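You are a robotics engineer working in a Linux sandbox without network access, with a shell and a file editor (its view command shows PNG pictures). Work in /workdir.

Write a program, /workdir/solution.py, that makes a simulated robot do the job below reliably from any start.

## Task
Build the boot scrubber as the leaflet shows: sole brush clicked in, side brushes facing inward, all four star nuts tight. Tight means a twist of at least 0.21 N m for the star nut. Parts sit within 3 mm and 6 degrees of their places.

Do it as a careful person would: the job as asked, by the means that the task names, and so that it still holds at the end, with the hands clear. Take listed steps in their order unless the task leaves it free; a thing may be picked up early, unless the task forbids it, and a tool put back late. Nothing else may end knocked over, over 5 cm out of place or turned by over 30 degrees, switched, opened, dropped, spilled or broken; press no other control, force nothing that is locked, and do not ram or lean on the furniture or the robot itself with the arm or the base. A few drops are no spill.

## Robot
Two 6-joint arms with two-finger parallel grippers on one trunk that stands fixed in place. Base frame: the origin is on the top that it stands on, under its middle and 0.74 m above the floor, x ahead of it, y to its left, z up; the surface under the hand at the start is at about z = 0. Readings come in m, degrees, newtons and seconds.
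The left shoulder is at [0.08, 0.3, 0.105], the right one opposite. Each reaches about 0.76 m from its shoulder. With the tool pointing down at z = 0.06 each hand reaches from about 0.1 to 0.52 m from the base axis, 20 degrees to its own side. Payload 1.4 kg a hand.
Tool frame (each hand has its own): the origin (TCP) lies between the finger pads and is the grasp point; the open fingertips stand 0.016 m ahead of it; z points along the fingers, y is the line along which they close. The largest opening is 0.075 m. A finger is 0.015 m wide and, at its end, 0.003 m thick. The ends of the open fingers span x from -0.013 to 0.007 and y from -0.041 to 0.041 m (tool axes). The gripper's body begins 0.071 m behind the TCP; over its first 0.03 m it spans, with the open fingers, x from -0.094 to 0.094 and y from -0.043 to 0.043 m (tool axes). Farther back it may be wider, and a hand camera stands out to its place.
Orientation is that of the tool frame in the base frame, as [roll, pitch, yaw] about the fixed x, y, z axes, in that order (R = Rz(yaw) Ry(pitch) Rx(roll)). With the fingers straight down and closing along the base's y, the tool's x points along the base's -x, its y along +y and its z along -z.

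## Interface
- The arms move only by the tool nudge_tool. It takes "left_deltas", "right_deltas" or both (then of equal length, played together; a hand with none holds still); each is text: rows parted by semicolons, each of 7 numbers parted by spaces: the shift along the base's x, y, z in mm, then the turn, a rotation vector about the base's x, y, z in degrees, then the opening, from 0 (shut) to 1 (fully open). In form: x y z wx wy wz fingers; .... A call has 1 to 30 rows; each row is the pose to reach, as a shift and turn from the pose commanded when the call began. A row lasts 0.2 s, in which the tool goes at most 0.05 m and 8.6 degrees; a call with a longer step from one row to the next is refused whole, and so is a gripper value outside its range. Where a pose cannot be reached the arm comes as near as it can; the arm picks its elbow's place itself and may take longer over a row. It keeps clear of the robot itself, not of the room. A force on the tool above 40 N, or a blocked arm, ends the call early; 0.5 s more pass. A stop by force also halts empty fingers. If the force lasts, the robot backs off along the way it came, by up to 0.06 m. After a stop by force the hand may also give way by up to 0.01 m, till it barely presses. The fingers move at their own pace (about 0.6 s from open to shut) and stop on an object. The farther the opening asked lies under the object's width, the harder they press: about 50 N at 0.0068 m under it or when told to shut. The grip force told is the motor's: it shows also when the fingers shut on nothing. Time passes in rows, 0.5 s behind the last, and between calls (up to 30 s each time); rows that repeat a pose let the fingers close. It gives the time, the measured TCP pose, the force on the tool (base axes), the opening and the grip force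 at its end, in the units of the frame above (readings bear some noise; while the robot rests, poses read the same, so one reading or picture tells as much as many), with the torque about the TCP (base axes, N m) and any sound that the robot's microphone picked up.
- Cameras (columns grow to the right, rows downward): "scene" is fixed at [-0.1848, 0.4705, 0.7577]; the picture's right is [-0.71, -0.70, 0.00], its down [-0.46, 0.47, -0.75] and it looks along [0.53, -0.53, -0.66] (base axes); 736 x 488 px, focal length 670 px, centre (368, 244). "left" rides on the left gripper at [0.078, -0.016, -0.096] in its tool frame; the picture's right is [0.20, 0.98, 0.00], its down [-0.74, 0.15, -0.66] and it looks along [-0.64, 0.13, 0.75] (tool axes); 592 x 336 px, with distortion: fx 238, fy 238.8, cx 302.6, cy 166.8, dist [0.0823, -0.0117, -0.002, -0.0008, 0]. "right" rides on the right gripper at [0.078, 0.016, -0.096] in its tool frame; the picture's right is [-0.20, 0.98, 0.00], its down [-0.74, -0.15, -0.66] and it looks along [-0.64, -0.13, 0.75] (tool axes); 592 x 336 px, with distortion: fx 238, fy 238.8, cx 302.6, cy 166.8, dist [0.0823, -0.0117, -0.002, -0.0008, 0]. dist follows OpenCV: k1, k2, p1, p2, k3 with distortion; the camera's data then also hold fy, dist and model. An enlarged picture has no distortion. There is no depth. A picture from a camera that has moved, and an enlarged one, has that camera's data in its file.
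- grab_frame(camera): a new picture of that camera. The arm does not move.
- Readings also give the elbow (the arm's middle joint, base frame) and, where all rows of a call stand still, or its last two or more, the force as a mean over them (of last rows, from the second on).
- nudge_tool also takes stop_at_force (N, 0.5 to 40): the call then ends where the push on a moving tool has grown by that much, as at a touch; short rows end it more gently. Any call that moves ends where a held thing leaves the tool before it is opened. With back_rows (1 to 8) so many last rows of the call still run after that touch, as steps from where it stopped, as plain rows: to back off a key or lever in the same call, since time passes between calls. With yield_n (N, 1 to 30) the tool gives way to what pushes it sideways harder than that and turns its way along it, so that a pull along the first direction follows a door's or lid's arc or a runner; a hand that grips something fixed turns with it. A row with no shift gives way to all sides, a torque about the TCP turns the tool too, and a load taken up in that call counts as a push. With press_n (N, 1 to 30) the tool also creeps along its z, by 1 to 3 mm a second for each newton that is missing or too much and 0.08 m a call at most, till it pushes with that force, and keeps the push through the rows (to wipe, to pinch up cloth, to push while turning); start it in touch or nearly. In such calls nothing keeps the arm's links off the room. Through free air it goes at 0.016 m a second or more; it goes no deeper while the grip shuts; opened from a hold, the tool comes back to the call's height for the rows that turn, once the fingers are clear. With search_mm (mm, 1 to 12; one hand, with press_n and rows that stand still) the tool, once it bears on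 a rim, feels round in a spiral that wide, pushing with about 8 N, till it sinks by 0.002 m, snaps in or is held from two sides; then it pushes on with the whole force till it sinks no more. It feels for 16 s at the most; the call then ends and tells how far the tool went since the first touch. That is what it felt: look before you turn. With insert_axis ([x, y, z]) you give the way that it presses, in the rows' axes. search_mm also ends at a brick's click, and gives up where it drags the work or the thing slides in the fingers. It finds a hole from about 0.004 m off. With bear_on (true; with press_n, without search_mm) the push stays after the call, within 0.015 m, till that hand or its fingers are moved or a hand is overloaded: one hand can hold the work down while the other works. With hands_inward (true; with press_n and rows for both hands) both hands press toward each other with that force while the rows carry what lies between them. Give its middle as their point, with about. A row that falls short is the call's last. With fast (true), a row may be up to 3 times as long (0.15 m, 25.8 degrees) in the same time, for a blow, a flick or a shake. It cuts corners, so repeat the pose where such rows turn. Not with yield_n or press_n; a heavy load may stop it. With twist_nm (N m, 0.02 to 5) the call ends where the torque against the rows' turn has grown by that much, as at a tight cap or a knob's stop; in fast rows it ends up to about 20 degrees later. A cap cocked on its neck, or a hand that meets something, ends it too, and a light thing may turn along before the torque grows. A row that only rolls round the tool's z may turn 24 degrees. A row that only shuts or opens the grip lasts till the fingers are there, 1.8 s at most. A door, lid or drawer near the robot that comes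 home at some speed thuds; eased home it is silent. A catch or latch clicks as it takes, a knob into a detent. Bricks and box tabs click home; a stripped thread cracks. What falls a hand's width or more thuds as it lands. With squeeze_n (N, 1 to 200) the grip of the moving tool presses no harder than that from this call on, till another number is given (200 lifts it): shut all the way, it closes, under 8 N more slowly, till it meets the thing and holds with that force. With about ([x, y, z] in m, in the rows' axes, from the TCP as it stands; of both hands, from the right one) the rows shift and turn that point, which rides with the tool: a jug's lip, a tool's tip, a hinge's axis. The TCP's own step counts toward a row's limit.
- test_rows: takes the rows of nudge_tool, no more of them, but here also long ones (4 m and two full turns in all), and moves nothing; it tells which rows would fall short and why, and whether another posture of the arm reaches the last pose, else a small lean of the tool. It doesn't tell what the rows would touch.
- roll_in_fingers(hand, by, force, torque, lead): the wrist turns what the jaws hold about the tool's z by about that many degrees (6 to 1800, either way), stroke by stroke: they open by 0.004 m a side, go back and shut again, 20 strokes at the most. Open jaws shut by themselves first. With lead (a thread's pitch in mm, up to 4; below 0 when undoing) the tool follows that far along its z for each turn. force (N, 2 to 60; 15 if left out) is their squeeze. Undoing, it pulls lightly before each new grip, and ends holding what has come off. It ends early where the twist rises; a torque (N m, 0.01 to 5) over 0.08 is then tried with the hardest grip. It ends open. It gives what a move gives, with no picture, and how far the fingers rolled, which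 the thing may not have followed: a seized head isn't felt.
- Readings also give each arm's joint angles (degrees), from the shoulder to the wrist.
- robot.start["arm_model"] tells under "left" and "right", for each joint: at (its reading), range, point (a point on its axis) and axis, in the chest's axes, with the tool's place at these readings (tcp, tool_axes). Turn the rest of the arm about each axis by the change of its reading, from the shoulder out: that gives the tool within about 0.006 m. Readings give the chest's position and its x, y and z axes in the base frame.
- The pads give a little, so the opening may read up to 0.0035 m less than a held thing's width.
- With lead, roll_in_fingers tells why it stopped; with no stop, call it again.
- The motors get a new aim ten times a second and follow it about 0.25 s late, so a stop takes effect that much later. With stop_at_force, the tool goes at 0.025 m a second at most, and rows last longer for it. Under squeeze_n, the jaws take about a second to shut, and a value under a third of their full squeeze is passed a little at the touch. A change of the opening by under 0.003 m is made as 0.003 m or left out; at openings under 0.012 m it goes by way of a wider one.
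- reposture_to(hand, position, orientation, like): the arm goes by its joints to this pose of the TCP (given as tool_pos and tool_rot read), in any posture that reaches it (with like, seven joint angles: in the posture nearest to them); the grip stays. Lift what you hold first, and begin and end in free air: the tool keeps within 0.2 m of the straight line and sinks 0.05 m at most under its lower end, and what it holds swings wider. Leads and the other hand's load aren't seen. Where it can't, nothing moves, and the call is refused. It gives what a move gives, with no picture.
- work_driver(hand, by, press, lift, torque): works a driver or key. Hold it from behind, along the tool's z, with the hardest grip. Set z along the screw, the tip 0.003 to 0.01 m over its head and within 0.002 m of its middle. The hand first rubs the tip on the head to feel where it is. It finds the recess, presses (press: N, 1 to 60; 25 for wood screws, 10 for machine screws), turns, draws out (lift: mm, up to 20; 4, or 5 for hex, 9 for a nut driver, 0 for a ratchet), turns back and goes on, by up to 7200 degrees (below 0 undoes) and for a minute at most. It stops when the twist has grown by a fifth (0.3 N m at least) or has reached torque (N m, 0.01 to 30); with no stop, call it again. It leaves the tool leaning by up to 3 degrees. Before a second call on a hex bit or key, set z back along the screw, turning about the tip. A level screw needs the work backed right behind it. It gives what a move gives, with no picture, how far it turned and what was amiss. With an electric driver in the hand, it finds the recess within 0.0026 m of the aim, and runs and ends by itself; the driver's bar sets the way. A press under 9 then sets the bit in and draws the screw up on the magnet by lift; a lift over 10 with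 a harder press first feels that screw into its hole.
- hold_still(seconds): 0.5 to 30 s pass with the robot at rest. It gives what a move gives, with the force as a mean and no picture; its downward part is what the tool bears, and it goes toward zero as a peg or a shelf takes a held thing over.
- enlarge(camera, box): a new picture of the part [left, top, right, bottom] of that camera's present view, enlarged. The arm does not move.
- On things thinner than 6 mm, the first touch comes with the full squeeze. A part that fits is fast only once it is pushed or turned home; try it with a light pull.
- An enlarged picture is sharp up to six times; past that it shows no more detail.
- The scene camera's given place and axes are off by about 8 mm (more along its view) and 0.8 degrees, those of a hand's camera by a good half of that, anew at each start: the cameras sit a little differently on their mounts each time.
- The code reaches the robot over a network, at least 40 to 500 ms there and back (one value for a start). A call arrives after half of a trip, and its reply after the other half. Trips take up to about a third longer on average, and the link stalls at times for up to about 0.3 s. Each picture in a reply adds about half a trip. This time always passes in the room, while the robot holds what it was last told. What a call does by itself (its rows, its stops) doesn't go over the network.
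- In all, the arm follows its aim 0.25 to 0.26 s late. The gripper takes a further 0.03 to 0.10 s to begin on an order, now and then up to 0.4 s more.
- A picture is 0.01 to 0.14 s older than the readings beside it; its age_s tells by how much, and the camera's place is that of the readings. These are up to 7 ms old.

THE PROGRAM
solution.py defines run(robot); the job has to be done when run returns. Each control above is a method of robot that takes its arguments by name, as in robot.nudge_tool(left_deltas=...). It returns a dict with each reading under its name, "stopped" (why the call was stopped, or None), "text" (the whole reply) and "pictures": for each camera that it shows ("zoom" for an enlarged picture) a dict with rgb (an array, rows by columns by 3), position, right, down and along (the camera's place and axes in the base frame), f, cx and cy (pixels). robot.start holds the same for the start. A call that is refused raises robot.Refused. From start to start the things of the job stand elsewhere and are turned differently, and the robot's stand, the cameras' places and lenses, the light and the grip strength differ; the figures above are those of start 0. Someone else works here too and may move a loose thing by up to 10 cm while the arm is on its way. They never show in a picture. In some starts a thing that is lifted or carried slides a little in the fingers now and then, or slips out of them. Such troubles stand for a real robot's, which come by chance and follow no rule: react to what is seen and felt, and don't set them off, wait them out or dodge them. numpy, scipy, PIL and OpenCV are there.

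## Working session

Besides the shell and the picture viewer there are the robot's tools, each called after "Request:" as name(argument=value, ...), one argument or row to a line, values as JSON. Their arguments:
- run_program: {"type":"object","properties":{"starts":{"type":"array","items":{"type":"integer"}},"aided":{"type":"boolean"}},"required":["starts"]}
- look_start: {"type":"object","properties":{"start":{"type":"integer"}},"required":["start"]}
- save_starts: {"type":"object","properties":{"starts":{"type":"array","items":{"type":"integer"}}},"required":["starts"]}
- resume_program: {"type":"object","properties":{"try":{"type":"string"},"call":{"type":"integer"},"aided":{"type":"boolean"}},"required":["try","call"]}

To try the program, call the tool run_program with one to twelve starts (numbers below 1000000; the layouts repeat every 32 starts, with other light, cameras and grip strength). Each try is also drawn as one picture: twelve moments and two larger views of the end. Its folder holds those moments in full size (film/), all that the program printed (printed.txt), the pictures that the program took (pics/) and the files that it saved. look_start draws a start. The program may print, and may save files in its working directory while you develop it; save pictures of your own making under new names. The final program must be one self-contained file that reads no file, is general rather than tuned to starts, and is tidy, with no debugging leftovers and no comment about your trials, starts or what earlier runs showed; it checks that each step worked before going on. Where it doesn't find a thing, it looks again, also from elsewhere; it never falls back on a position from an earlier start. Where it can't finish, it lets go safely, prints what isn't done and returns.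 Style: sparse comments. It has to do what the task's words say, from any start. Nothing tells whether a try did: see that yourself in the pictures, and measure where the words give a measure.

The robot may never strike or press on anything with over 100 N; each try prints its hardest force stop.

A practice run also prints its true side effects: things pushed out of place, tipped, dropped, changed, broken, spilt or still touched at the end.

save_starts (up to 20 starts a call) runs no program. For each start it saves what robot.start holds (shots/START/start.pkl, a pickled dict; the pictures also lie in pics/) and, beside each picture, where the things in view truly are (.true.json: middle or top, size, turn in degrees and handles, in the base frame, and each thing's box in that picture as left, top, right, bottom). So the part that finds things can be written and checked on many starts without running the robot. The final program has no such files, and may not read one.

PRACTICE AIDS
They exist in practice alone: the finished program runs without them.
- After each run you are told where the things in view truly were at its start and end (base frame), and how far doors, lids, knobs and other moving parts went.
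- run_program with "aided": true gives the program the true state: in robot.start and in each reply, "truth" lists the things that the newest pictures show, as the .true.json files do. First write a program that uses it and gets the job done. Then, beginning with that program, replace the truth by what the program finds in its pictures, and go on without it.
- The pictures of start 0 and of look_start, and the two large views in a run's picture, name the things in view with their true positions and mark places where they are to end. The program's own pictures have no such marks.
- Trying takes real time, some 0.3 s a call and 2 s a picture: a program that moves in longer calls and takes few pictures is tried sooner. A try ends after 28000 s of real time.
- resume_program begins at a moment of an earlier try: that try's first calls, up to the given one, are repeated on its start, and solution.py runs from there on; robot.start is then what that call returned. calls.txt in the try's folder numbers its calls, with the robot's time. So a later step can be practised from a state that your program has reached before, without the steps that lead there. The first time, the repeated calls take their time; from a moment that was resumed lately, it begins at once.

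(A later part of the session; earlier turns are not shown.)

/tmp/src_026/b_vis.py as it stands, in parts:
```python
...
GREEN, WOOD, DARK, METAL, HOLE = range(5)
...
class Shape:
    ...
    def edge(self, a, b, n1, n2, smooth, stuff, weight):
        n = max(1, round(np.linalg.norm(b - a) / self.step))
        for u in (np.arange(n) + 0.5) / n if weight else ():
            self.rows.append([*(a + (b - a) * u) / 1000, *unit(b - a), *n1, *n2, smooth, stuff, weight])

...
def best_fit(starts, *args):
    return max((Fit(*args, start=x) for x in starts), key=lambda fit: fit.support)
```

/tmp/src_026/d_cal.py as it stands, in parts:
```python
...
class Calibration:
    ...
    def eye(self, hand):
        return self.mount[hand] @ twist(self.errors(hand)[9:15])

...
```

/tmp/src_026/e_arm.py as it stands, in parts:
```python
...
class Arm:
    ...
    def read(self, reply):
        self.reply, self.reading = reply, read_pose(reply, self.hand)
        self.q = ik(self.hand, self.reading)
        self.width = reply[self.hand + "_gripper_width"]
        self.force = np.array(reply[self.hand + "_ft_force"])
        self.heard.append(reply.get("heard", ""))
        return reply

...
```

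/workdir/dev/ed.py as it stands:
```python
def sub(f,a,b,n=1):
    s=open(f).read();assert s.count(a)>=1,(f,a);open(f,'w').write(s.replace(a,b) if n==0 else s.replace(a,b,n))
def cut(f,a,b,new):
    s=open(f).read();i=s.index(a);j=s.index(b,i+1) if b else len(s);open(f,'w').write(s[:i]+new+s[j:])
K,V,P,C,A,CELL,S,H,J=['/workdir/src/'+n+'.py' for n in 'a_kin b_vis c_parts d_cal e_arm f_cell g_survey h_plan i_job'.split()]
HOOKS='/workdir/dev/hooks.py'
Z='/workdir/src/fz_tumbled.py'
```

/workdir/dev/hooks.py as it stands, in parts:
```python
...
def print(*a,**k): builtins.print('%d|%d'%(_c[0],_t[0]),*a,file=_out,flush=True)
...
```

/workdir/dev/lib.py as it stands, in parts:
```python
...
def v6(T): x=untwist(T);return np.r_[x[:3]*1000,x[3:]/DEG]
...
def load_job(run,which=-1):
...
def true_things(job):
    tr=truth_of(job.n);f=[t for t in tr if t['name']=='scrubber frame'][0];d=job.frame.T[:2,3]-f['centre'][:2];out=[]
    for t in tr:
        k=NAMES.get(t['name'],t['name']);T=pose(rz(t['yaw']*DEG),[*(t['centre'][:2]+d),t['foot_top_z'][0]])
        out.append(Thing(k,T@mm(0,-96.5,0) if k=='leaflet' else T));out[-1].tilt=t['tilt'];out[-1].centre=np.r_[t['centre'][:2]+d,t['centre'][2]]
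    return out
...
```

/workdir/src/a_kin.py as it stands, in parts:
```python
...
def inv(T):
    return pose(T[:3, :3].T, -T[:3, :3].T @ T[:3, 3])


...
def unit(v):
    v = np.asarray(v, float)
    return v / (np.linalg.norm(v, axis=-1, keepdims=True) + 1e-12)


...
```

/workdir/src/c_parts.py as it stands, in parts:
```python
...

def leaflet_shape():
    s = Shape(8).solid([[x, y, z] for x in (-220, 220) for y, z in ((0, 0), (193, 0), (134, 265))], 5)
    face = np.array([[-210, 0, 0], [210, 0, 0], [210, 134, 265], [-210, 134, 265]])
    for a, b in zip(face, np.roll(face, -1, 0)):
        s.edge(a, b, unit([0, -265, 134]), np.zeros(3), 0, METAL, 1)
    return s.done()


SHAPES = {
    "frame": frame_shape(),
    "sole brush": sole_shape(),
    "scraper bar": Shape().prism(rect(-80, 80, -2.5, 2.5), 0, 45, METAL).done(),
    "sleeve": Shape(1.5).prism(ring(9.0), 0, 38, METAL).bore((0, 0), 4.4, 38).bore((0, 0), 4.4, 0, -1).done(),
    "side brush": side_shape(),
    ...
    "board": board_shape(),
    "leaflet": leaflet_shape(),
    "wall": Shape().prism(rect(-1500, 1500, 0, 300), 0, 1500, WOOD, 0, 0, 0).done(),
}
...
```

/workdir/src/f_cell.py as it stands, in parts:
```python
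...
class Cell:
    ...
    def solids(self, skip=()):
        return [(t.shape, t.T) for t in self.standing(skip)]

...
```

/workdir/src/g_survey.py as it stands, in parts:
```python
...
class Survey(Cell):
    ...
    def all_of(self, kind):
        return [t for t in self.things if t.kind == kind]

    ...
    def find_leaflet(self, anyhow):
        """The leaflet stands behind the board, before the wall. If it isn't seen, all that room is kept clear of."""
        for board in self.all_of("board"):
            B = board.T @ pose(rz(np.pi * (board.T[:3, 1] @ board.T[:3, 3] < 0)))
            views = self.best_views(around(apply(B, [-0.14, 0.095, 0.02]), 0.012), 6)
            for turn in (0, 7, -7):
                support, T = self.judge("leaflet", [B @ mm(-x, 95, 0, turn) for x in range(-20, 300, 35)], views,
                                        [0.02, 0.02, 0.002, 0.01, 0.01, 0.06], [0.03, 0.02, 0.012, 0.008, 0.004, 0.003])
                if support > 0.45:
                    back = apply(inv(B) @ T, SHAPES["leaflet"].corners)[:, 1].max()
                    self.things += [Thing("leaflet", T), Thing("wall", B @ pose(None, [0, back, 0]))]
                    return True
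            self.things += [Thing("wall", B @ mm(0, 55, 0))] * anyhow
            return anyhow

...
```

```bash
cd /workdir && python3 - <<'EOF'
exec(open('/workdir/dev/ed.py').read())
sub(P,'def leaflet_shape():','def leaflet_shape(level_edges):')
sub(P,'''    for a, b in zip(face, np.roll(face, -1, 0)):
        s.edge(a, b, unit([0, -265, 134]), np.zeros(3), 0, METAL, 1)
''','''    for a, b, weight in zip(face, np.roll(face, -1, 0), (level_edges, 1) * 2):
        s.edge(a, b, unit([0, -265, 134]), np.zeros(3), 0, METAL, weight)
''')
sub(P,'''    "leaflet": leaflet_shape(),
''','''    "leaflet": leaflet_shape(1),
    "leaflet's sides": leaflet_shape(0),
''')
sub(S,'''                if support > 0.45:
                    back =''','''                if support > 0.45:
                    T = best_fit(np.outer(np.arange(-0.15, 0.16, 0.015), np.eye(6)[0]), self.views, SHAPES["leaflet's sides"], T,
                                 [0.2, 0.004, 0.002, 0.01, 0.005, 0.02], [0.012, 0.006, 0.003], self.solids()).T
                    back =''')
EOF
cat > dev/lf.py <<'EOF'
exec(open('/workdir/dev/lib.py').read())
for r in (sorted(glob.glob('/workdir/runs/028_*'))+['/workdir/runs/026_start112','/workdir/runs/026_start109','/workdir/runs/025_start93','/workdir/runs/023_start32'])[int(sys.argv[1])::2]:
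    run=os.path.basename(r);job=load_job(run,0)
    tr=[t for t in true_things(job) if t.kind=='leaflet'];old=job.all_of('leaflet')
    last=max(v.call for v in job.views if v.name=='scene');job.views=[v for v in job.views if v.call<=last];t0=time.process_time()
    job.things=job.all_of('board');job.find_leaflet(False);new=job.all_of('leaflet')
    print(run,len(job.views),'first',np.round(v6(inv(tr[0].T)@old[0].T)[[0,1,5]]),'now',new and np.round(v6(inv(tr[0].T)@new[0].T)[[0,1,5]]),'%.0fs'%(time.process_time()-t0),flush=True)
EOF
python3 dev/lf.py 0 > /tmp/a0 & python3 dev/lf.py 1 > /tmp/a1; wait; cat /tmp/a0 /tmp/a1
```

```text
028_start130 21 first [ 7.  9. -0.] now [-10.  11.  -1.] 11s
028_start137 21 first [2. 4. 0.] now [0. 3. 0.] 9s
028_start145 19 first [-6.  7.  1.] now [-5.  5.  0.] 8s
028_start148 20 first [-0.  2.  0.] now [1. 2. 0.] 10s
028_start150 18 first [-10.   4.   0.] now [ 1.  4. -0.] 6s
028_start154 20 first [8. 7. 1.] now [3. 1. 1.] 12s
026_start112 19 first [-9. 18. -4.] now [-8. 17. -4.] 12s
025_start93 18 first [ 3.  9. -2.] now [ 1.  6. -1.] 6s
028_start133 18 first [1. 4. 0.] now [-0.  2.  0.] 9s
028_start138 21 first [-1.  1.  0.] now [-2.  1.  1.] 11s
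028_start146 20 first [-1.  3. -0.] now [-1.  3. -0.] 10s
028_start149 21 first [-0.  4.  0.] now [0. 2. 0.] 10s
028_start153 20 first [108.  -0.   1.] now [-1.  1.  1.] 12s
028_start158 20 first [ 0.  4. -1.] now [-1.  0. -0.] 12s
026_start109 21 first [-1. 16. -1.] now [-4. 12.  0.] 10s
023_start32 20 first [ 1. 14.  0.] now [ 3.  4. -0.] 11s
```

```bash
cd /workdir && sed -n '/^15[0-9]|/,/^222|/p' runs/028_start138/out.txt | grep -vE "frame (left|right) sup 0.[5-9]" | cut -c1-170 | tail -n 52
```

```text
1158|2560   grip right at [389.74 -36.71 121.19] err [-0.79 -0.56 -2.  ] dq [-0.13  0.17  0.06  0.07  0.44 -0.52] F [-0.8 -1.3 -1.3] M [-0.03, -0.01, 0.04] w 45.6
1160|2566   grip right at [399.75 -48.25 123.99] err [0.8  0.34 1.3 ] dq [ 0.12 -0.24  0.02 -0.35 -0.38  0.37] F [-1.3  0.8  0. ] M [0.0, -0.23, -0.07] w 28.3
1161|2571   SCREW 142 False lag 0.7 right at [390.8  -36.48 123.51] err [ 0.27 -0.33  0.81] dq [-0.06 -0.3   0.3  -0.49  0.04 -1.  ] F [-0.9 -1.7 -0.2] M [-0.16, 0.07, 0.
1162|2572   grip right at [390.42 -35.67 123.02] err [-0.11  0.48  0.33] dq [-0.1  -0.26  0.23 -0.49  0.46 -0.93] F [-0.5 -1.6 -0.5] M [-0.04, -0.07, 0.02] w 46.2
1164|2578   grip right at [399.65 -48.14 124.4 ] err [0.7  0.44 2.19] dq [ 0.15 -0.3  -0.09 -0.24 -0.39  0.35] F [-0.7  0.4  0.9] M [-0.07, -0.04, 0.0] w 28.0
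1165|2582   SCREW 142 False lag 0.5 right at [391.51 -37.2  123.3 ] err [ 0.98 -1.05  1.1 ] dq [-0.13 -0.24  0.2  -0.38 -0.16 -0.84] F [-2.  -2.7 -0.2] M [-0.15, 0.08, 0.
1166|2583   grip right at [391.21 -37.2  123.49] err [ 0.67 -1.05  1.28] dq [-0.09 -0.23  0.13 -0.25 -0.18 -0.84] F [-0.6 -1.8 -1.4] M [0.01, -0.09, 0.02] w 45.9
1168|2589   grip right at [399.56 -48.36 123.29] err [0.61 0.22 1.58] dq [ 0.12 -0.3   0.03 -0.24 -0.37  0.02] F [-2.1 -0.5 -0.6] M [-0.04, -0.03, -0.01] w 28.6
1169|2594   SCREW 142 False lag 0.9 right at [390.93 -36.58 122.55] err [ 0.4  -0.43  0.84] dq [-0.16 -0.47  0.51 -0.77  0.27 -1.33] F [-0.2 -1.2  0.4] M [-0.18, 0.12, 0.
1170|2595   grip right at [390.85 -36.72 120.75] err [ 0.32 -0.57 -0.96] dq [-0.15  0.01  0.14 -0.21  0.2  -0.5 ] F [-0.2 -1.7 -1. ] M [0.0, -0.04, -0.01] w 45.4
1172|2601   grip right at [399.75 -48.25 124.29] err [0.8  0.33 3.08] dq [ 0.13 -0.27 -0.34  0.02 -0.38  0.15] F [-1.6  1.  -0.3] M [-0.08, 0.0, -0.05] w 28.6
1173|2606   SCREW 142 False lag 0.8 right at [390.89 -36.58 123.31] err [ 0.36 -0.43  2.09] dq [-0.01 -0.37  0.18 -0.38 -0.15 -1.08] F [-0.8 -1.5  0.8] M [-0.17, 0.03, 0.
1174|2607   grip right at [390.54 -36.21 120.75] err [ 0.   -0.06 -0.47] dq [-0.07  0.03  0.01 -0.11  0.2  -0.53] F [-1.4 -1.5 -0.1] M [0.0, -0.04, 0.03] w 45.6
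1176|2613   grip right at [399.56 -47.94 122.78] err [0.61 0.64 2.06] dq [ 0.21 -0.24 -0.18 -0.16 -0.48  0.29] F [-2.5  0.1 -0.5] M [-0.08, 0.16, 0.0] w 28.3
1177|2618   SCREW 142 False lag 0.6 right at [390.81 -36.71 121.48] err [ 0.28 -0.56  0.75] dq [-0.   -0.25  0.29 -0.4  -0.18 -0.86] F [-1.7 -1.5  0.3] M [-0.18, -0.09, -
1178|2619   grip right at [390.63 -36.2  121.21] err [ 0.1  -0.05  0.49] dq [-0.06 -0.32  0.37 -0.56  0.15 -0.94] F [-0.8 -1.2 -0.9] M [-0.01, 0.01, 0.02] w 46.2
1180|2625   grip right at [399.55 -47.85 123.33] err [0.6  0.73 3.1 ] dq [ 0.16 -0.54  0.1  -0.46 -0.33  0.37] F [-0.3  1.1  0.2] M [-0.01, 0.29, 0.01] w 28.3
1181|2630   SCREW 141 False lag 0.9 right at [391.09 -36.7  122.29] err [ 0.56 -0.55  2.05] dq [ 0.04 -0.27  0.1  -0.31 -0.38 -1.12] F [-0.5 -4.1  1. ] M [-0.09, 0.09, 0.
1182|2631   grip right at [391.52 -37.   122.21] err [ 0.99 -0.85  1.97] dq [-0.11 -0.25  0.02 -0.3  -0.17 -1.12] F [-1.2 -0.7  0.2] M [-0.01, -0.01, 0.07] w 46.2
1184|2637   grip right at [399.58 -48.28 121.39] err [0.63 0.31 1.64] dq [ 0.09 -0.24 -0.04 -0.22 -0.26  0.21] F [-1.4  0.3  0.4] M [-0.13, 0.17, -0.01] w 28.6
1185|2641   SCREW 142 False lag 0.7 right at [390.73 -36.41 120.4 ] err [ 0.19 -0.26  0.66] dq [-0.01 -0.31  0.38 -0.54 -0.06 -0.94] F [-1.3 -2.3 -1. ] M [-0.13, 0.12, 0.
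1186|2642   grip right at [389.57 -36.03 117.13] err [-0.97  0.12 -2.62] dq [-0.03 -0.04  0.55 -0.45  0.38 -0.51] F [-1.1 -1.6 -0.9] M [0.02, -0.02, 0.01] w 45.6
1188|2648   grip right at [399.78 -48.38 121.89] err [0.83 0.21 2.64] dq [ 0.07 -0.24 -0.26 -0.02 -0.27  0.14] F [-1.4  0.2 -0.1] M [-0.05, -0.11, -0.05] w 28.6
1189|2652   SCREW 142 False lag 0.7 right at [390.83 -36.6  120.64] err [ 0.3  -0.45  1.39] dq [-0.05 -0.51  0.52 -0.69 -0.03 -1.03] F [-1.  -2.5  0.3] M [-0.13, 0.03, 0.
1190|2653   grip right at [390.57 -36.2  119.96] err [ 0.03 -0.05  0.71] dq [-0.18 -0.47  0.47 -0.67  0.49 -0.93] F [-1.2 -1.4 -0.2] M [-0.04, 0.02, 0.04] w 46.5
1192|2659   grip right at [399.28 -47.97 120.79] err [0.33 0.61 2.04] dq [ 0.15 -0.34  0.03 -0.28 -0.28  0.24] F [-1.5 -0.7  0.4] M [0.03, 0.08, -0.04] w 28.0
1193|2664   SCREW 142 False lag 0.7 right at [391.03 -36.62 119.99] err [ 0.5  -0.47  1.23] dq [-0.02 -0.25  0.19 -0.39 -0.17 -1.01] F [-0.1 -1.1  0.7] M [-0.27, 0.05, 0.
1194|2665   grip right at [390.65 -36.11 119.6 ] err [0.11 0.04 0.84] dq [-0.09 -0.22  0.1  -0.35  0.24 -1.02] F [-0.5 -2.8 -1. ] M [0.01, -0.01, 0.02] w 45.9
1196|2671   grip right at [399.78 -48.17 121.28] err [0.83 0.41 3.01] dq [ 0.13 -0.15 -0.51  0.2  -0.36  0.07] F [-3.9 -1.2  0.5] M [0.09, -0.29, 0.0] w 28.3
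1197|2676   SCREW 141 False lag 1.2 right at [390.94 -37.   120.35] err [ 0.41 -0.85  2.08] dq [-0.12 -0.57  0.44 -0.7   0.05 -1.65] F [-0.9 -2.7 -0.5] M [0.0, 0.01, 0.09
1198|2677   grip right at [389.66 -36.22 118.07] err [-0.87 -0.07 -0.2 ] dq [-0.06 -0.2   0.26 -0.24  0.41 -0.77] F [-0.6 -0.2  0.2] M [-0.03, -0.01, 0.01] w 46.2
1200|2683   grip right at [399.6  -48.59 119.79] err [ 0.65 -0.    2.01] dq [ 0.09 -0.3  -0.05 -0.16 -0.37  0.15] F [-1.  -0.5 -0.2] M [-0.08, 0.0, 0.06] w 28.6
1201|2688   SCREW 142 False lag 0.7 right at [390.65 -36.52 118.91] err [ 0.12 -0.37  1.13] dq [-0.09 -0.31  0.22 -0.39  0.14 -1.03] F [-1.2 -3.7  0.1] M [-0.06, -0.08, 0
1202|2689   grip right at [390.75 -36.52 119.01] err [ 0.22 -0.37  1.23] dq [-0.1  -0.3   0.17 -0.37  0.14 -1.04] F [-0.1 -2.1 -1.7] M [0.01, -0.01, 0.06] w 45.6
1204|2695   grip right at [399.8  -48.39 119.4 ] err [0.85 0.2  2.11] dq [ 0.11 -0.3  -0.08 -0.23 -0.38  0.3 ] F [-3.3  0.7 -0.4] M [0.02, -0.07, -0.08] w 28.3
1205|2698    ! stopped stopped in row 9 (right hand): the torque grew by the amount asked; the commanded pose is now the measured one
1205|2698   SCREW 59 True lag 0.0 right at [392.69 -45.51 119.48] err [0. 0. 0.] dq [0. 0. 0. 0. 0. 0.] F [-0.7  0.2  0.4] M [0.0, -0.02, -0.08] w 28.3
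1206|2699   grip right at [392.79 -45.51 119.58] err [ 0.09 -0.    0.1 ] dq [ 0.01  0.01 -0.03  0.02  0.04 -0.31] F [-1.  0.  0.] M [-0.01, -0.03, 0.0] w 46.2
1208|2703   grip right at [399.5  -48.19 118.89] err [0.55 0.39 1.73] dq [ 0.16 -0.36  0.09 -0.25 -0.37 -0.34] F [ 0.8  0.9 -0.9] M [-0.26, 0.38, -0.04] w 28.3
1209|2704    ! stopped stopped in row 3 (right hand): the torque grew by the amount asked; the commanded pose is now the measured one
1209|2704   SCREW 7 True lag 0.0 right at [398.11 -47.03 119.02] err [0. 0. 0.] dq [0. 0. 0. 0. 0. 0.] F [-2.  -1.8 -2. ] M [0.26, -0.06, -0.11] w 28.3
1210|2705   grip right at [398.52 -47.54 119.73] err [ 0.4  -0.51  0.71] dq [-0.07 -0.05 -0.09  0.17  0.01 -0.54] F [-2.4 -0.2 -0.7] M [-0.03, -0.05, -0.01] w 46.2
1212|2708   glide right at [403.36 -69.94 143.15] err [-1.57  0.32 -0.85] dq [ 0.32  0.08 -0.11  0.36 -0.53 -0.04] F [-2.7 -0.7 -0.8] M [-0.05, 0.0, -0.02] w 46.2
1213|2708  thing nut sup 0.40 146 x [0.26 0.17 2.22 0.05 0.03 6.96]
1213|2708    seat 3 off [ 0.36 -0.04  2.22]
1213|2708 MISFIT nut 2.3
1214|2709   grip left at [103.17 552.43 212.96] err [-0.51 -0.21 -1.35] dq [-0.08 -0.06  0.36 -0.19  0.4  -0.42] F [-0.1  0.9  0. ] M [-0.03, 0.0, 0.0] w 46.2
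1215|2710   grip left at [103.17 552.43 212.96] err [-0.51 -0.21 -1.35] dq [-0.08 -0.06  0.36 -0.19  0.4  -0.42] F [-0.2 -0.5  0.1] M [0.0, -0.06, 0.03] w 60.2
1216|2711   grip right at [403.53 -69.93 143.35] err [-1.37  0.32 -0.75] dq [ 0.31  0.14 -0.22  0.42 -0.52 -0.06] F [-2.5 -0.3 -1.4] M [-0.05, -0.01, -0.02] w 46.2
1217|2712   grip right at [403.53 -69.83 143.45] err [-1.37  0.42 -0.65] dq [ 0.32  0.15 -0.26  0.44 -0.53 -0.04] F [-1.6 -0.4 -0.7] M [-0.01, 0.0, 0.02] w 60.2
1218|2719 The boot scrubber is built.
1218|2719 CPU 256 s, 319 MB
```

```bash
cd /workdir && ls && cat build.sh && wc -l src/*.py && ls dev && ls runs | tail -15
```

```text
__pycache__
build.sh
dev
pics
runs
shots
solution.py
src
start0
#!/bin/bash
# ./build.sh [dev files...]  -> solution.py
cd /workdir; cat src/*.py "$@" > solution.py; python3 -m py_compile solution.py && wc -l solution.py
   169 src/a_kin.py
   317 src/b_vis.py
   201 src/c_parts.py
   140 src/d_cal.py
   191 src/e_arm.py
   284 src/f_cell.py
   105 src/fz_tumbled.py
   500 src/g_survey.py
   264 src/h_plan.py
   422 src/i_job.py
  2593 total
af.py
blob.py
cal.pkl
cl.py
col.py
cr.py
dims.py
dl.py
ds.py
ed.py
ev.py
ev2.py
ext.py
fing.py
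fr.py
guard.py
guard2.py
guard3.py
held.py
ho.py
hooks.py
kin0.py
layouts.py
lf.py
lib.py
ls.py
ls2.py
ls3.py
ls4.py
ly.py
m1.py
mont.py
nut1.py
nut2.py
nut3.py
oddness.txt
offline.py
old_h_job.py
p_kin.py
p_models.py
p_probe.py
p_vis.py
pl.py
pl2.py
reg.py
reg2.py
rum.py
rum2.py
so.py
state.sh
sum.sh
t1.py
t10.py
t11.py
t12.py
t13.py
t2.py
t3.py
t4.py
t5.py
t6.py
t7.py
t8.py
t9.py
tools.py
top.py
v
x1.py
x2.py
x3.py
x4.py
x5.py
x6.py
y1.py
y2.py
y3.py
y4.py
y5.py
y6.py
y7.py
y8.py
026_start120
026_start124
027_start0
028_start130
028_start133
028_start137
028_start138
028_start145
028_start146
028_start148
028_start149
028_start150
028_start153
028_start154
028_start158
```

```bash
cd /workdir && cat src/i_job.py
```

```text
# ---------------------------------------------------------------- the job

ORDER = ("sole brush", "scraper bar", "sleeve", "side brush", "nut")
PITCH = 0.00125
TORQUE = 0.3


class Gone(Failed):
    """A thing isn't where it was thought to be."""

    def __init__(self, thing):
        super().__init__("the %s isn't where it was" % thing.kind)
        self.thing = thing


def spin_of(T):
    """How far a pose is turned about its z."""
    return pose(rz(yaw_of(T)))


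def spins(kind):
    """Starting turns for fitting a part."""
    return np.outer((0, 0.3, -0.3) if kind == "nut" else (0,), np.eye(6)[5])


class Job(Planner):
    def sight_thing(self, view, thing, sizes):
        """Fits a part in a view, near the pose that it is thought to have."""
        args = [view], thing.shape, thing.T, spread_about(thing.T, thing.shape.middle, sizes)
        return max((best_fit(spins(thing.kind), *args, NARROWING[k:], self.in_the_way([thing])) for k in (1, 3)), key=lambda fit: fit.support)

    def sight_loose(self, view, thing, spread):
        """Corrects a loose part's pose from a view."""
        flat = np.abs(thing.T[2, :3]).max() > 0.9999
        tilt = (0.04 if flat else 0.08) if thing.kind in ROUND else (0.005 if flat else 0.04)
        fit = self.sight_thing(view, thing, [spread, spread, 0.0015 if flat else spread / 2, tilt, tilt, 0.3 if thing.kind == "nut" else 0.05])
        if fit.support < (0.25 if len(thing.shape.cores) else 0.4):
            raise Gone(thing)
        thing.T = levelled(thing.kind, fit.T)

    def sight_held(self, arm):
        """Finds how the part sits in the fingers. Earlier pictures count too, unless it has slid between the pads."""
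        thing, A = arm.held, adjoint(inv(arm.grasped))
        small = thing.kind in ROUND
        view = self.look(arm.hand, around(apply(arm.tool() @ arm.in_hand, thing.shape.middle), 0.035) if small else None)
        view.T, view.hides = inv(view.tool) @ view.T, [(shape, inv(view.tool) @ T) for shape, T in view.hides]
        spread = A @ np.diag([0.005, 0.0005, 0.006, 0.005, 0.08 if small else 0.04, 0.005]) ** 2 @ A.T
        spread += np.diag([0.0006, 0.0006, 0, 0, 0, 0.4]) ** 2 * (thing.kind == "nut")
        args = thing.shape, arm.grasped, spread, [0.003, 0.002, 0.001, 0.001]
        best = best_fit(spins(thing.kind) + untwist(inv(arm.grasped) @ arm.in_hand), [view], *args)
        slides = [A @ [x, 0, z, 0, turn, 0] for x in (-0.005, 0, 0.005) for z in (-0.005, 0, 0.005, 0.01, 0.015) for turn in (-0.08, 0, 0.08)]
        slid = best_fit(np.array(slides) + best.x * np.eye(6)[5] * small, [view], *args)
        best = slid if slid.support > best.support + 0.03 else best
        arm.shots = [v for v in arm.shots if apart(v.tool, view.tool)[0] > 0.02][-2:] + [view]
        fit = best_fit([untwist(inv(arm.grasped) @ arm.in_hand), best.x], arm.shots, *args)
        if Fit([view], thing.shape, fit.T, [1e-5] * 6, [0.001]).support < best.support - 0.07:
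            fit, arm.shots = best, [view]
        arm.in_hand = fit.T
        return fit

    def close_on(self, thing, way):
        """Grips a part; gives False if it lies so differently that the way has to be planned again."""
        arm, grip, was = way.arm, way.turn @ way.grip, thing.T
        self.acting = arm, thing.T @ grip @ way.skew
        self.travel(arm, hover(thing.kind, self.acting[1]))
        arm.grip(way.opening)
        view = self.look(arm.hand)
        for near in self.standing([thing]):
            if near.kind in COUNT and near.seat is None and near.shape.gap(near.T, np.r_[thing.middle(), 0.07][None]) < 0.02:
                fit = self.sight_thing(view, near, [0.004, 0.004, 0.001, 0.005, 0.005, 0.02])
                near.T = levelled(near.kind, fit.T) if fit.support > 0.5 and near.kind != "board" else near.T
        for rough in (0.008, 0.003):
            if thing.kind in ROUND or rough < 0.008:
                view = self.look(arm.hand, around(thing.middle(), 0.04) if thing.kind in ROUND else None)
            self.sight_loose(view, thing, rough)
            grip = inv(spin_of(inv(was) @ thing.T)) @ way.turn @ way.grip if thing.kind in ROUND else grip
            cost, opening = self.rate_pick(arm, thing, grip, way.skew)
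            G = thing.T @ grip @ way.skew
            if cost == np.inf or apart(G, self.acting[1])[0] > 0.012:
                return False
            if rough == 0.008 or apart(backed(G, 0.045), arm.aimed())[0] > 0.0025:
                if opening != arm.opening:
                    arm.grip(opening)
                arm.settle(backed(G, 0.045))
        arm.glide(shifted(G, -UP * 0.005 * by_edges(thing.kind, grip)))
        if apart(arm.tool(), G)[0] > 0.01:
            raise Gone(thing)
        arm.grip(0)
        if not max(width_in(thing.kind, grip) - 0.006, 0.001) < arm.width < width_in(thing.kind, grip) + 0.005:
            raise Gone(thing)
        arm.held, arm.in_hand = thing, inv(arm.tool()) @ G @ inv(grip)
        arm.in_hand[1, 3] = inv(grip)[1, 3]
        arm.grasped, arm.shots, arm.span = arm.in_hand.copy(), [], arm.width
        return True

    def fetch(self, kind):
        if not self.loose(kind):
            self.survey_again()
            if not self.loose(kind):
                raise Failed("no %s was to be found" % kind)
        thing, seat, way = self.next_move(kind)
        way = way or self.roundabout(thing, seat)
        if way is None:
            raise Gone(thing)
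        thing.goal, thing.place = seat, None
        self.park(self.other(way.arm))
        if not self.close_on(thing, way):
            raise Failed("the %s lies otherwise than it seemed" % kind)
        way.arm.glide(lifted(way.arm.aimed(), way.skew))
        self.sight_held(way.arm)

    def hand_over(self, giver):
        """Passes a long part to the other hand, which takes it the right way up."""
        thing = giver.held
        q, way = self.plan_handover(giver, thing, inv(giver.in_hand), thing.goal) if thing.kind in LONG else (None, None)
        if way is None:
            return False
        self.park(way.arm)
        self.acting = giver, self.cal.tool(giver.hand, q)
        self.travel(giver, q)
        self.sight_held(giver)
        thing.T = giver.tool() @ giver.in_hand
        if not (self.close_on(thing, way) or self.close_on(thing, way)):
            raise Gone(thing)
        self.let_go(giver, thing.T, 0.024, 0.07)
        self.park(giver)
        self.sight_held(way.arm)
        return True

    def let_go(self, arm, T, wider=0.014, back=0.035):
        thing = arm.held
        arm.grip(arm.span + wider)
        thing.T, arm.held = T, None
        arm.glide(backed(arm.aimed(), back), 0.008)

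    def put_down(self, arm, T):
        self.travel(arm, shifted(T, UP * 0.028) @ inv(arm.in_hand))
        self.sight_held(arm)
        arm.settle(shifted(T, UP * 0.02) @ inv(arm.in_hand), 0.003)
        arm.glide(shifted(T, -UP * 0.002) @ inv(arm.in_hand), 0.003)
        self.let_go(arm, T)

    def set_aside(self, arm, seat=None):
        """Puts the held part on the table; with a seat, so that it can be brought there afterwards."""
        station = self.plan_detour(arm.held, seat, [Way(0, arm, np.eye(4), inv(arm.in_hand))])[1]
        if station is not None:
            self.put_down(arm, station)
        return station is not None

    def frame_seen(self, arm, doubt=False):
        """The frame's pose as a hand's camera has it now; where that shows too little, as it was known."""
        seen = self.sight_frame(self.look(arm.hand), 0.42)
        if seen is None and doubt and not self.frame_stays():
            raise Gone(self.frame)
        return self.frame.T if seen is None else seen

    def preview(self, arm, G):
        """Looks at the frame from near the tool pose G, where the held part hides least of it."""
        lens, shape, options = self.lens[arm.hand], self.outline(self.frame)[0], []
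        points = apply(self.frame.T, shape.P[::7])
        for x, y in scatter(0.075, 0.025):
            q = self.cal.joints(arm.hand, shifted(G, [x, y, 0]))
            q = self.raised(arm, q, max(0.2 - G[2, 3], 0.02)) if q is not None else q
            if margin(q) > 1 and self.clearance(arm, q) > 0.012:
                T = self.cal.tool(arm.hand, q)
                lens.T, lens.hides = T @ self.cal.eye(arm.hand), arm.shapes(q, arm.width)[:3] + [(arm.held.shape, T @ arm.in_hand)]
                options.append((sightliness(lens, points, [(shape, self.frame.T)]).mean() / (0.1 + np.hypot(x, y)), q))
        if options:
            self.travel(arm, best_of(options)[1])
            self.sight_held(arm)
            self.frame_seen(arm, doubt=True)

    def line_up(self, arm, place):
        """Brings the held part to rest just above its way in; gives the tool's pose with the part in its seat."""
        thing, F = arm.held, self.frame.T
        rise = UP * (ENTRY[thing.kind] + ABOVE)
        for _ in range(4):
            arm.settle(shifted(F @ place, rise) @ inv(arm.in_hand))
            F = self.frame_seen(arm)
            self.sight_held(arm)
            held = self.cal.tool(arm.hand, arm.sighted()) @ arm.in_hand
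            if thing.kind in ROUND:
                place = place @ spin_of(inv(F @ place) @ held)
            d, a = apart(shifted(F @ place, rise), held)
            if d < 0.0012 and a < (1.5 if thing.kind in ROUND else 0.5) * DEG:
                break
        return F @ place @ inv(arm.in_hand), place

    def short_of(self, arm, G):
        return arm.tool()[2, 3] - G[2, 3]

    def thread(self, arm, G, entry, lift):
        """Lowers the held part into its seat, feeling round where it catches."""
        for height in (entry - 0.01, (entry - 0.01 + lift) / 2, lift):
            low = shifted(G, UP * height)
            arm.glide(low, 0.002 if height == entry - 0.01 else 0.004)
            for size in (0.001, 0.004), (0.004, 0.008):
                if self.short_of(arm, low) > 0.0045:
                    arm.wiggle(low, *size)
            if self.short_of(arm, G) < entry - 0.02 and arm.held.kind == "sleeve" and self.short_of(arm, low) > 0.0045:
                return arm.resync()
            if self.short_of(arm, low) > 0.0045:
                raise Failed("the %s doesn't go in" % arm.held.kind)
            if height <= lift:
                return
        arm.push(low, 5)
        arm.push(low, 0)

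    def snapped(self):
        sounds = " ".join(self.heard)
        return sounds.rfind("snap") > sounds.rfind("pop")

    def press(self, arm, G, forces):
        for force in forces:
            if not self.snapped():
                arm.push(G, force)
        arm.push(G, 0)

    def click_in(self, arm, G):
        arm.glide(shifted(G, -UP * 0.004), 0.002)
        if self.short_of(arm, G) > 0.002:
            arm.wiggle(shifted(G, -UP * 0.006), 0.001, 0.004)
        self.press(arm, G, (10, 14, 18, 21))

    def press_home(self, thing):
        """Presses on the sole brush with shut fingers; if it doesn't click, it counts as loose again."""
        top = thing.T @ mm(0, 0, 46)
        options = [(self.rate(arm, [G, shifted(G, UP * 0.025)], 0, [thing]) + cost, arm, G) for arm in self.arms.values()
                   for grip, cost in grips(0, range(0, 41, 10), 0, 0, pad=14.5) for G in (top @ S @ grip for S in turns(12))]
        cost, arm, G = best_of(options, min)
        if cost == np.inf:
            raise Failed("the sole brush can't be pressed home")
        self.park(self.other(arm))
        self.travel(arm, shifted(G, UP * 0.025))
        arm.grip(0)
        arm.settle(shifted(G, UP * 0.02), 0.003)
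        arm.glide(G)
        self.press(arm, G, (8, 14, 19, 24, 28, 32))
        arm.glide(shifted(G, UP * 0.025))
        arm.grip(OPEN)
        if not self.snapped():
            thing.seat, thing.checked = None, False
            raise Failed("the sole brush doesn't click in")

    def misfit(self, view, thing, F):
        """How far a part is seen to be from its place on the frame at F."""
        thing.T = F @ thing.place
        fit = self.sight_thing(view, thing, [0.002, 0.002, 0.006, 0.02, 0.02, 0.3 if thing.kind == "nut" else 0.02])
        return np.linalg.norm(apply(fit.T, thing.shape.middle) - thing.middle()) if fit.support > 0.35 else np.inf

    def check_seated(self, arm, thing, within):
        view = self.look(arm.hand)
        F = self.sight_frame(view, 0.42)
        if self.misfit(view, thing, self.frame.T if F is None else F) > within:
            self.recheck(thing)
        thing.checked = True

    def recheck(self, thing):
        views = self.close_looks(thing.middle(), 0.04 if thing.kind in ROUND else 0.11, [thing])
        if not np.median([self.misfit(view, thing, self.frame.T) for view in views]) < 0.005:
            raise Gone(thing)
        thing.checked = True

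    def deliver(self, arm):
        """Brings the held part to its seat, or else to the table or the other hand for a better grip."""
        thing, grip = arm.held, inv(arm.in_hand)
        cost, place, lift = self.best_place(arm, thing, grip, thing.goal)
        if cost > 12 and self.set_aside(arm, thing.goal) or cost == np.inf and (self.hand_over(arm) or self.set_aside(arm)):
            return
        if cost == np.inf:
            raise Failed("the %s can't be brought to its place" % thing.kind)
        entry, G = ENTRY[thing.kind], self.frame.T @ place @ grip
        self.acting, thing.place = (arm, G), shifted(place, UP * lift * (thing.kind == "nut"))
        self.preview(arm, shifted(G, UP * (entry + ABOVE)))
        self.travel(arm, shifted(self.frame.T @ place @ inv(arm.in_hand), UP * (entry + ABOVE)))
        G, place = self.line_up(arm, place)
        if self.rate_seat(arm, thing, inv(arm.in_hand), place, lift) == np.inf and apart(grip, inv(arm.in_hand))[0] > 0.003:
            raise Failed("the %s has slid in the fingers" % thing.kind)
        if thing.kind == "sole brush":
            self.click_in(arm, G)
        else:
            self.thread(arm, G, entry, lift)
        thing.seat, thing.place = thing.goal, shifted(place, UP * lift * (thing.kind == "nut"))
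        self.let_go(arm, self.frame.T @ thing.place)
        self.cal.loosen(0.0005)
        self.check_seated(arm, thing, 0.003)

    def tighten(self, nut):
        """Screws a nut down stroke by stroke, till it resists at the height of its seat."""
        arm, run = self.plan_strokes(nut.seat)
        if arm is None:
            raise Failed("no hand can turn the nut")
        self.park(self.other(arm))
        self.acting = arm, self.frame.T @ run[0]

        def poses(F):
            return [shifted(F @ G, UP * (nut.place[2, 3] - SEATS["nut"][0][2, 3])) for G in run]

        self.travel(arm, backed(poses(self.frame.T)[0], 0.045))
        arm.grip(0.046)
        F = self.frame_seen(arm, doubt=True)
        arm.settle(backed(poses(F)[0], 0.03))
        arm.glide(poses(F)[0])
        stalls = 0
        while nut.turned < 12 and stalls < 2:
            arm.grip(0)
            if not 0.024 < arm.width < 0.034:
                raise Gone(nut)
            turned, stalled = arm.screw(poses(F), TORQUE)
            stalls = stalls + 1 if stalled and (not stalls or turned < 30 * DEG) else int(stalled)
            nut.turned += turned / (2 * np.pi)
            nut.place[2, 3] = max(nut.place[2, 3] - PITCH * turned / (2 * np.pi), SEATS["nut"][0][2, 3] + 0.0005)
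            arm.grip(0.046)
            arm.resync() if stalled else None
            arm.unwind(poses(F))
        arm.glide(backed(arm.aimed(), 0.035), 0.008)
        if stalls < 2:
            raise Gone(nut)
        nut.place[2, 3] = SEATS["nut"][0][2, 3]
        self.check_seated(arm, nut, 0.003)
        nut.tight = True

    def pending(self):
        """The next step in the leaflet's order, or None."""
        for arm in self.arms.values():
            if arm.held:
                return partial(self.deliver, arm)
        for kind in ORDER:
            for thing in [t for t in self.all_of(kind) if t.seat is not None]:
                if not thing.checked:
                    return partial(self.recheck, thing)
                if kind == "sole brush" and not self.snapped():
                    return partial(self.press_home, thing)
                if kind == "nut" and not thing.tight:
                    return partial(self.tighten, thing)
            if self.free_seats(kind):
                return partial(self.fetch, kind)

    def back_off(self, arm):
        """Gets a hand clear of whatever it touches; gives a part that has slipped."""
        arm.grip(arm.opening)
        lost = arm.held if arm.slipped() else None
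        if lost:
            lost.T, arm.span, arm.held = arm.tool() @ arm.in_hand, arm.width, lost if arm.width > 0.001 else None
        if arm.held:
            kind = arm.held.kind
            clear = (SEATS[kind][0][2, 3] + ENTRY[kind] + ABOVE) * footprint(self.frame, arm.tool()[:3, 3], 0.02)
            self.get_clear(arm, [shifted(arm.aimed(), UP * max(clear - (arm.tool() @ arm.in_hand)[2, 3], 0.01))])
        else:
            arm.grip(max(arm.opening, arm.width + 0.014))
            if min(self.clearance(arm, arm.q), self.arm_gap(arm, arm.q)) < 0.015:
                self.get_clear(arm, [backed(arm.aimed(), 0.04), shifted(arm.aimed(), UP * 0.03)])
        return lost

    def recover(self, why):
        """Takes stock after a step that went wrong."""
        gone, busy = {getattr(why, "thing", None)}, [arm for arm in self.arms.values() if arm.held]
        if self.acting:
            (arm, G), self.acting = self.acting, None
            self.mishaps.append((arm.hand, G))
            busy = [arm] + [other for other in busy if other is not arm]
        gone |= {self.back_off(arm) for arm in busy}
        if self.frame in gone or not self.frame_stays():
            for arm in self.arms.values():
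                self.park(arm)
            self.follow_frame()
        for thing in gone - {None, self.frame}:
            self.search_for(thing)

    def search_for(self, thing):
        """Gives up what is known of a part's pose and finds it anew. One that fell right over its seat may be in it."""
        for arm in self.arms.values():
            if arm.held is thing and not self.set_aside(arm):
                return
        if thing.seat is None and thing.place is not None and np.linalg.norm((self.frame.T @ thing.place - thing.T)[:2, 3]) < 0.008:
            thing.seat = thing.goal
            return self.place_frame()
        self.things.remove(thing)
        self.last_seen[thing.kind] = thing.middle()
        self.survey_again(thing.middle())

    def build(self):
        self.survey()
        trouble, troubles = None, 0
        for _ in range(120):
            step = partial(self.recover, trouble) if trouble else self.pending()
            if step is None:
                return
            try:
                step()
                trouble = None
            except Failed as why:
                trouble, troubles = why, troubles + 1
                if troubles > 24:
                    raise

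    def leave(self):
        """Puts down whatever is held and draws the hands back."""
        for arm in self.arms.values():
            with suppress(Failed):
                self.back_off(arm)
                if arm.held:
                    self.set_aside(arm)
            self.park(arm)

    def undone(self):
        out = ["%d %s not in place" % (len(self.free_seats(kind)), kind) for kind in ORDER if self.free_seats(kind)]
        out += [] if self.snapped() else ["the sole brush isn't clicked in"]
        loose = 4 - sum(nut.tight for nut in self.all_of("nut"))
        return out + ["%d nut not tight" % loose] * bool(loose)


def run(robot):
    job = Job(robot)
    try:
        job.build()
    except Failed as why:
        print("Stopped:", why)
    job.leave()
    print("Not done: " + "; ".join(job.undone()) if job.undone() else "The boot scrubber is built.")
```

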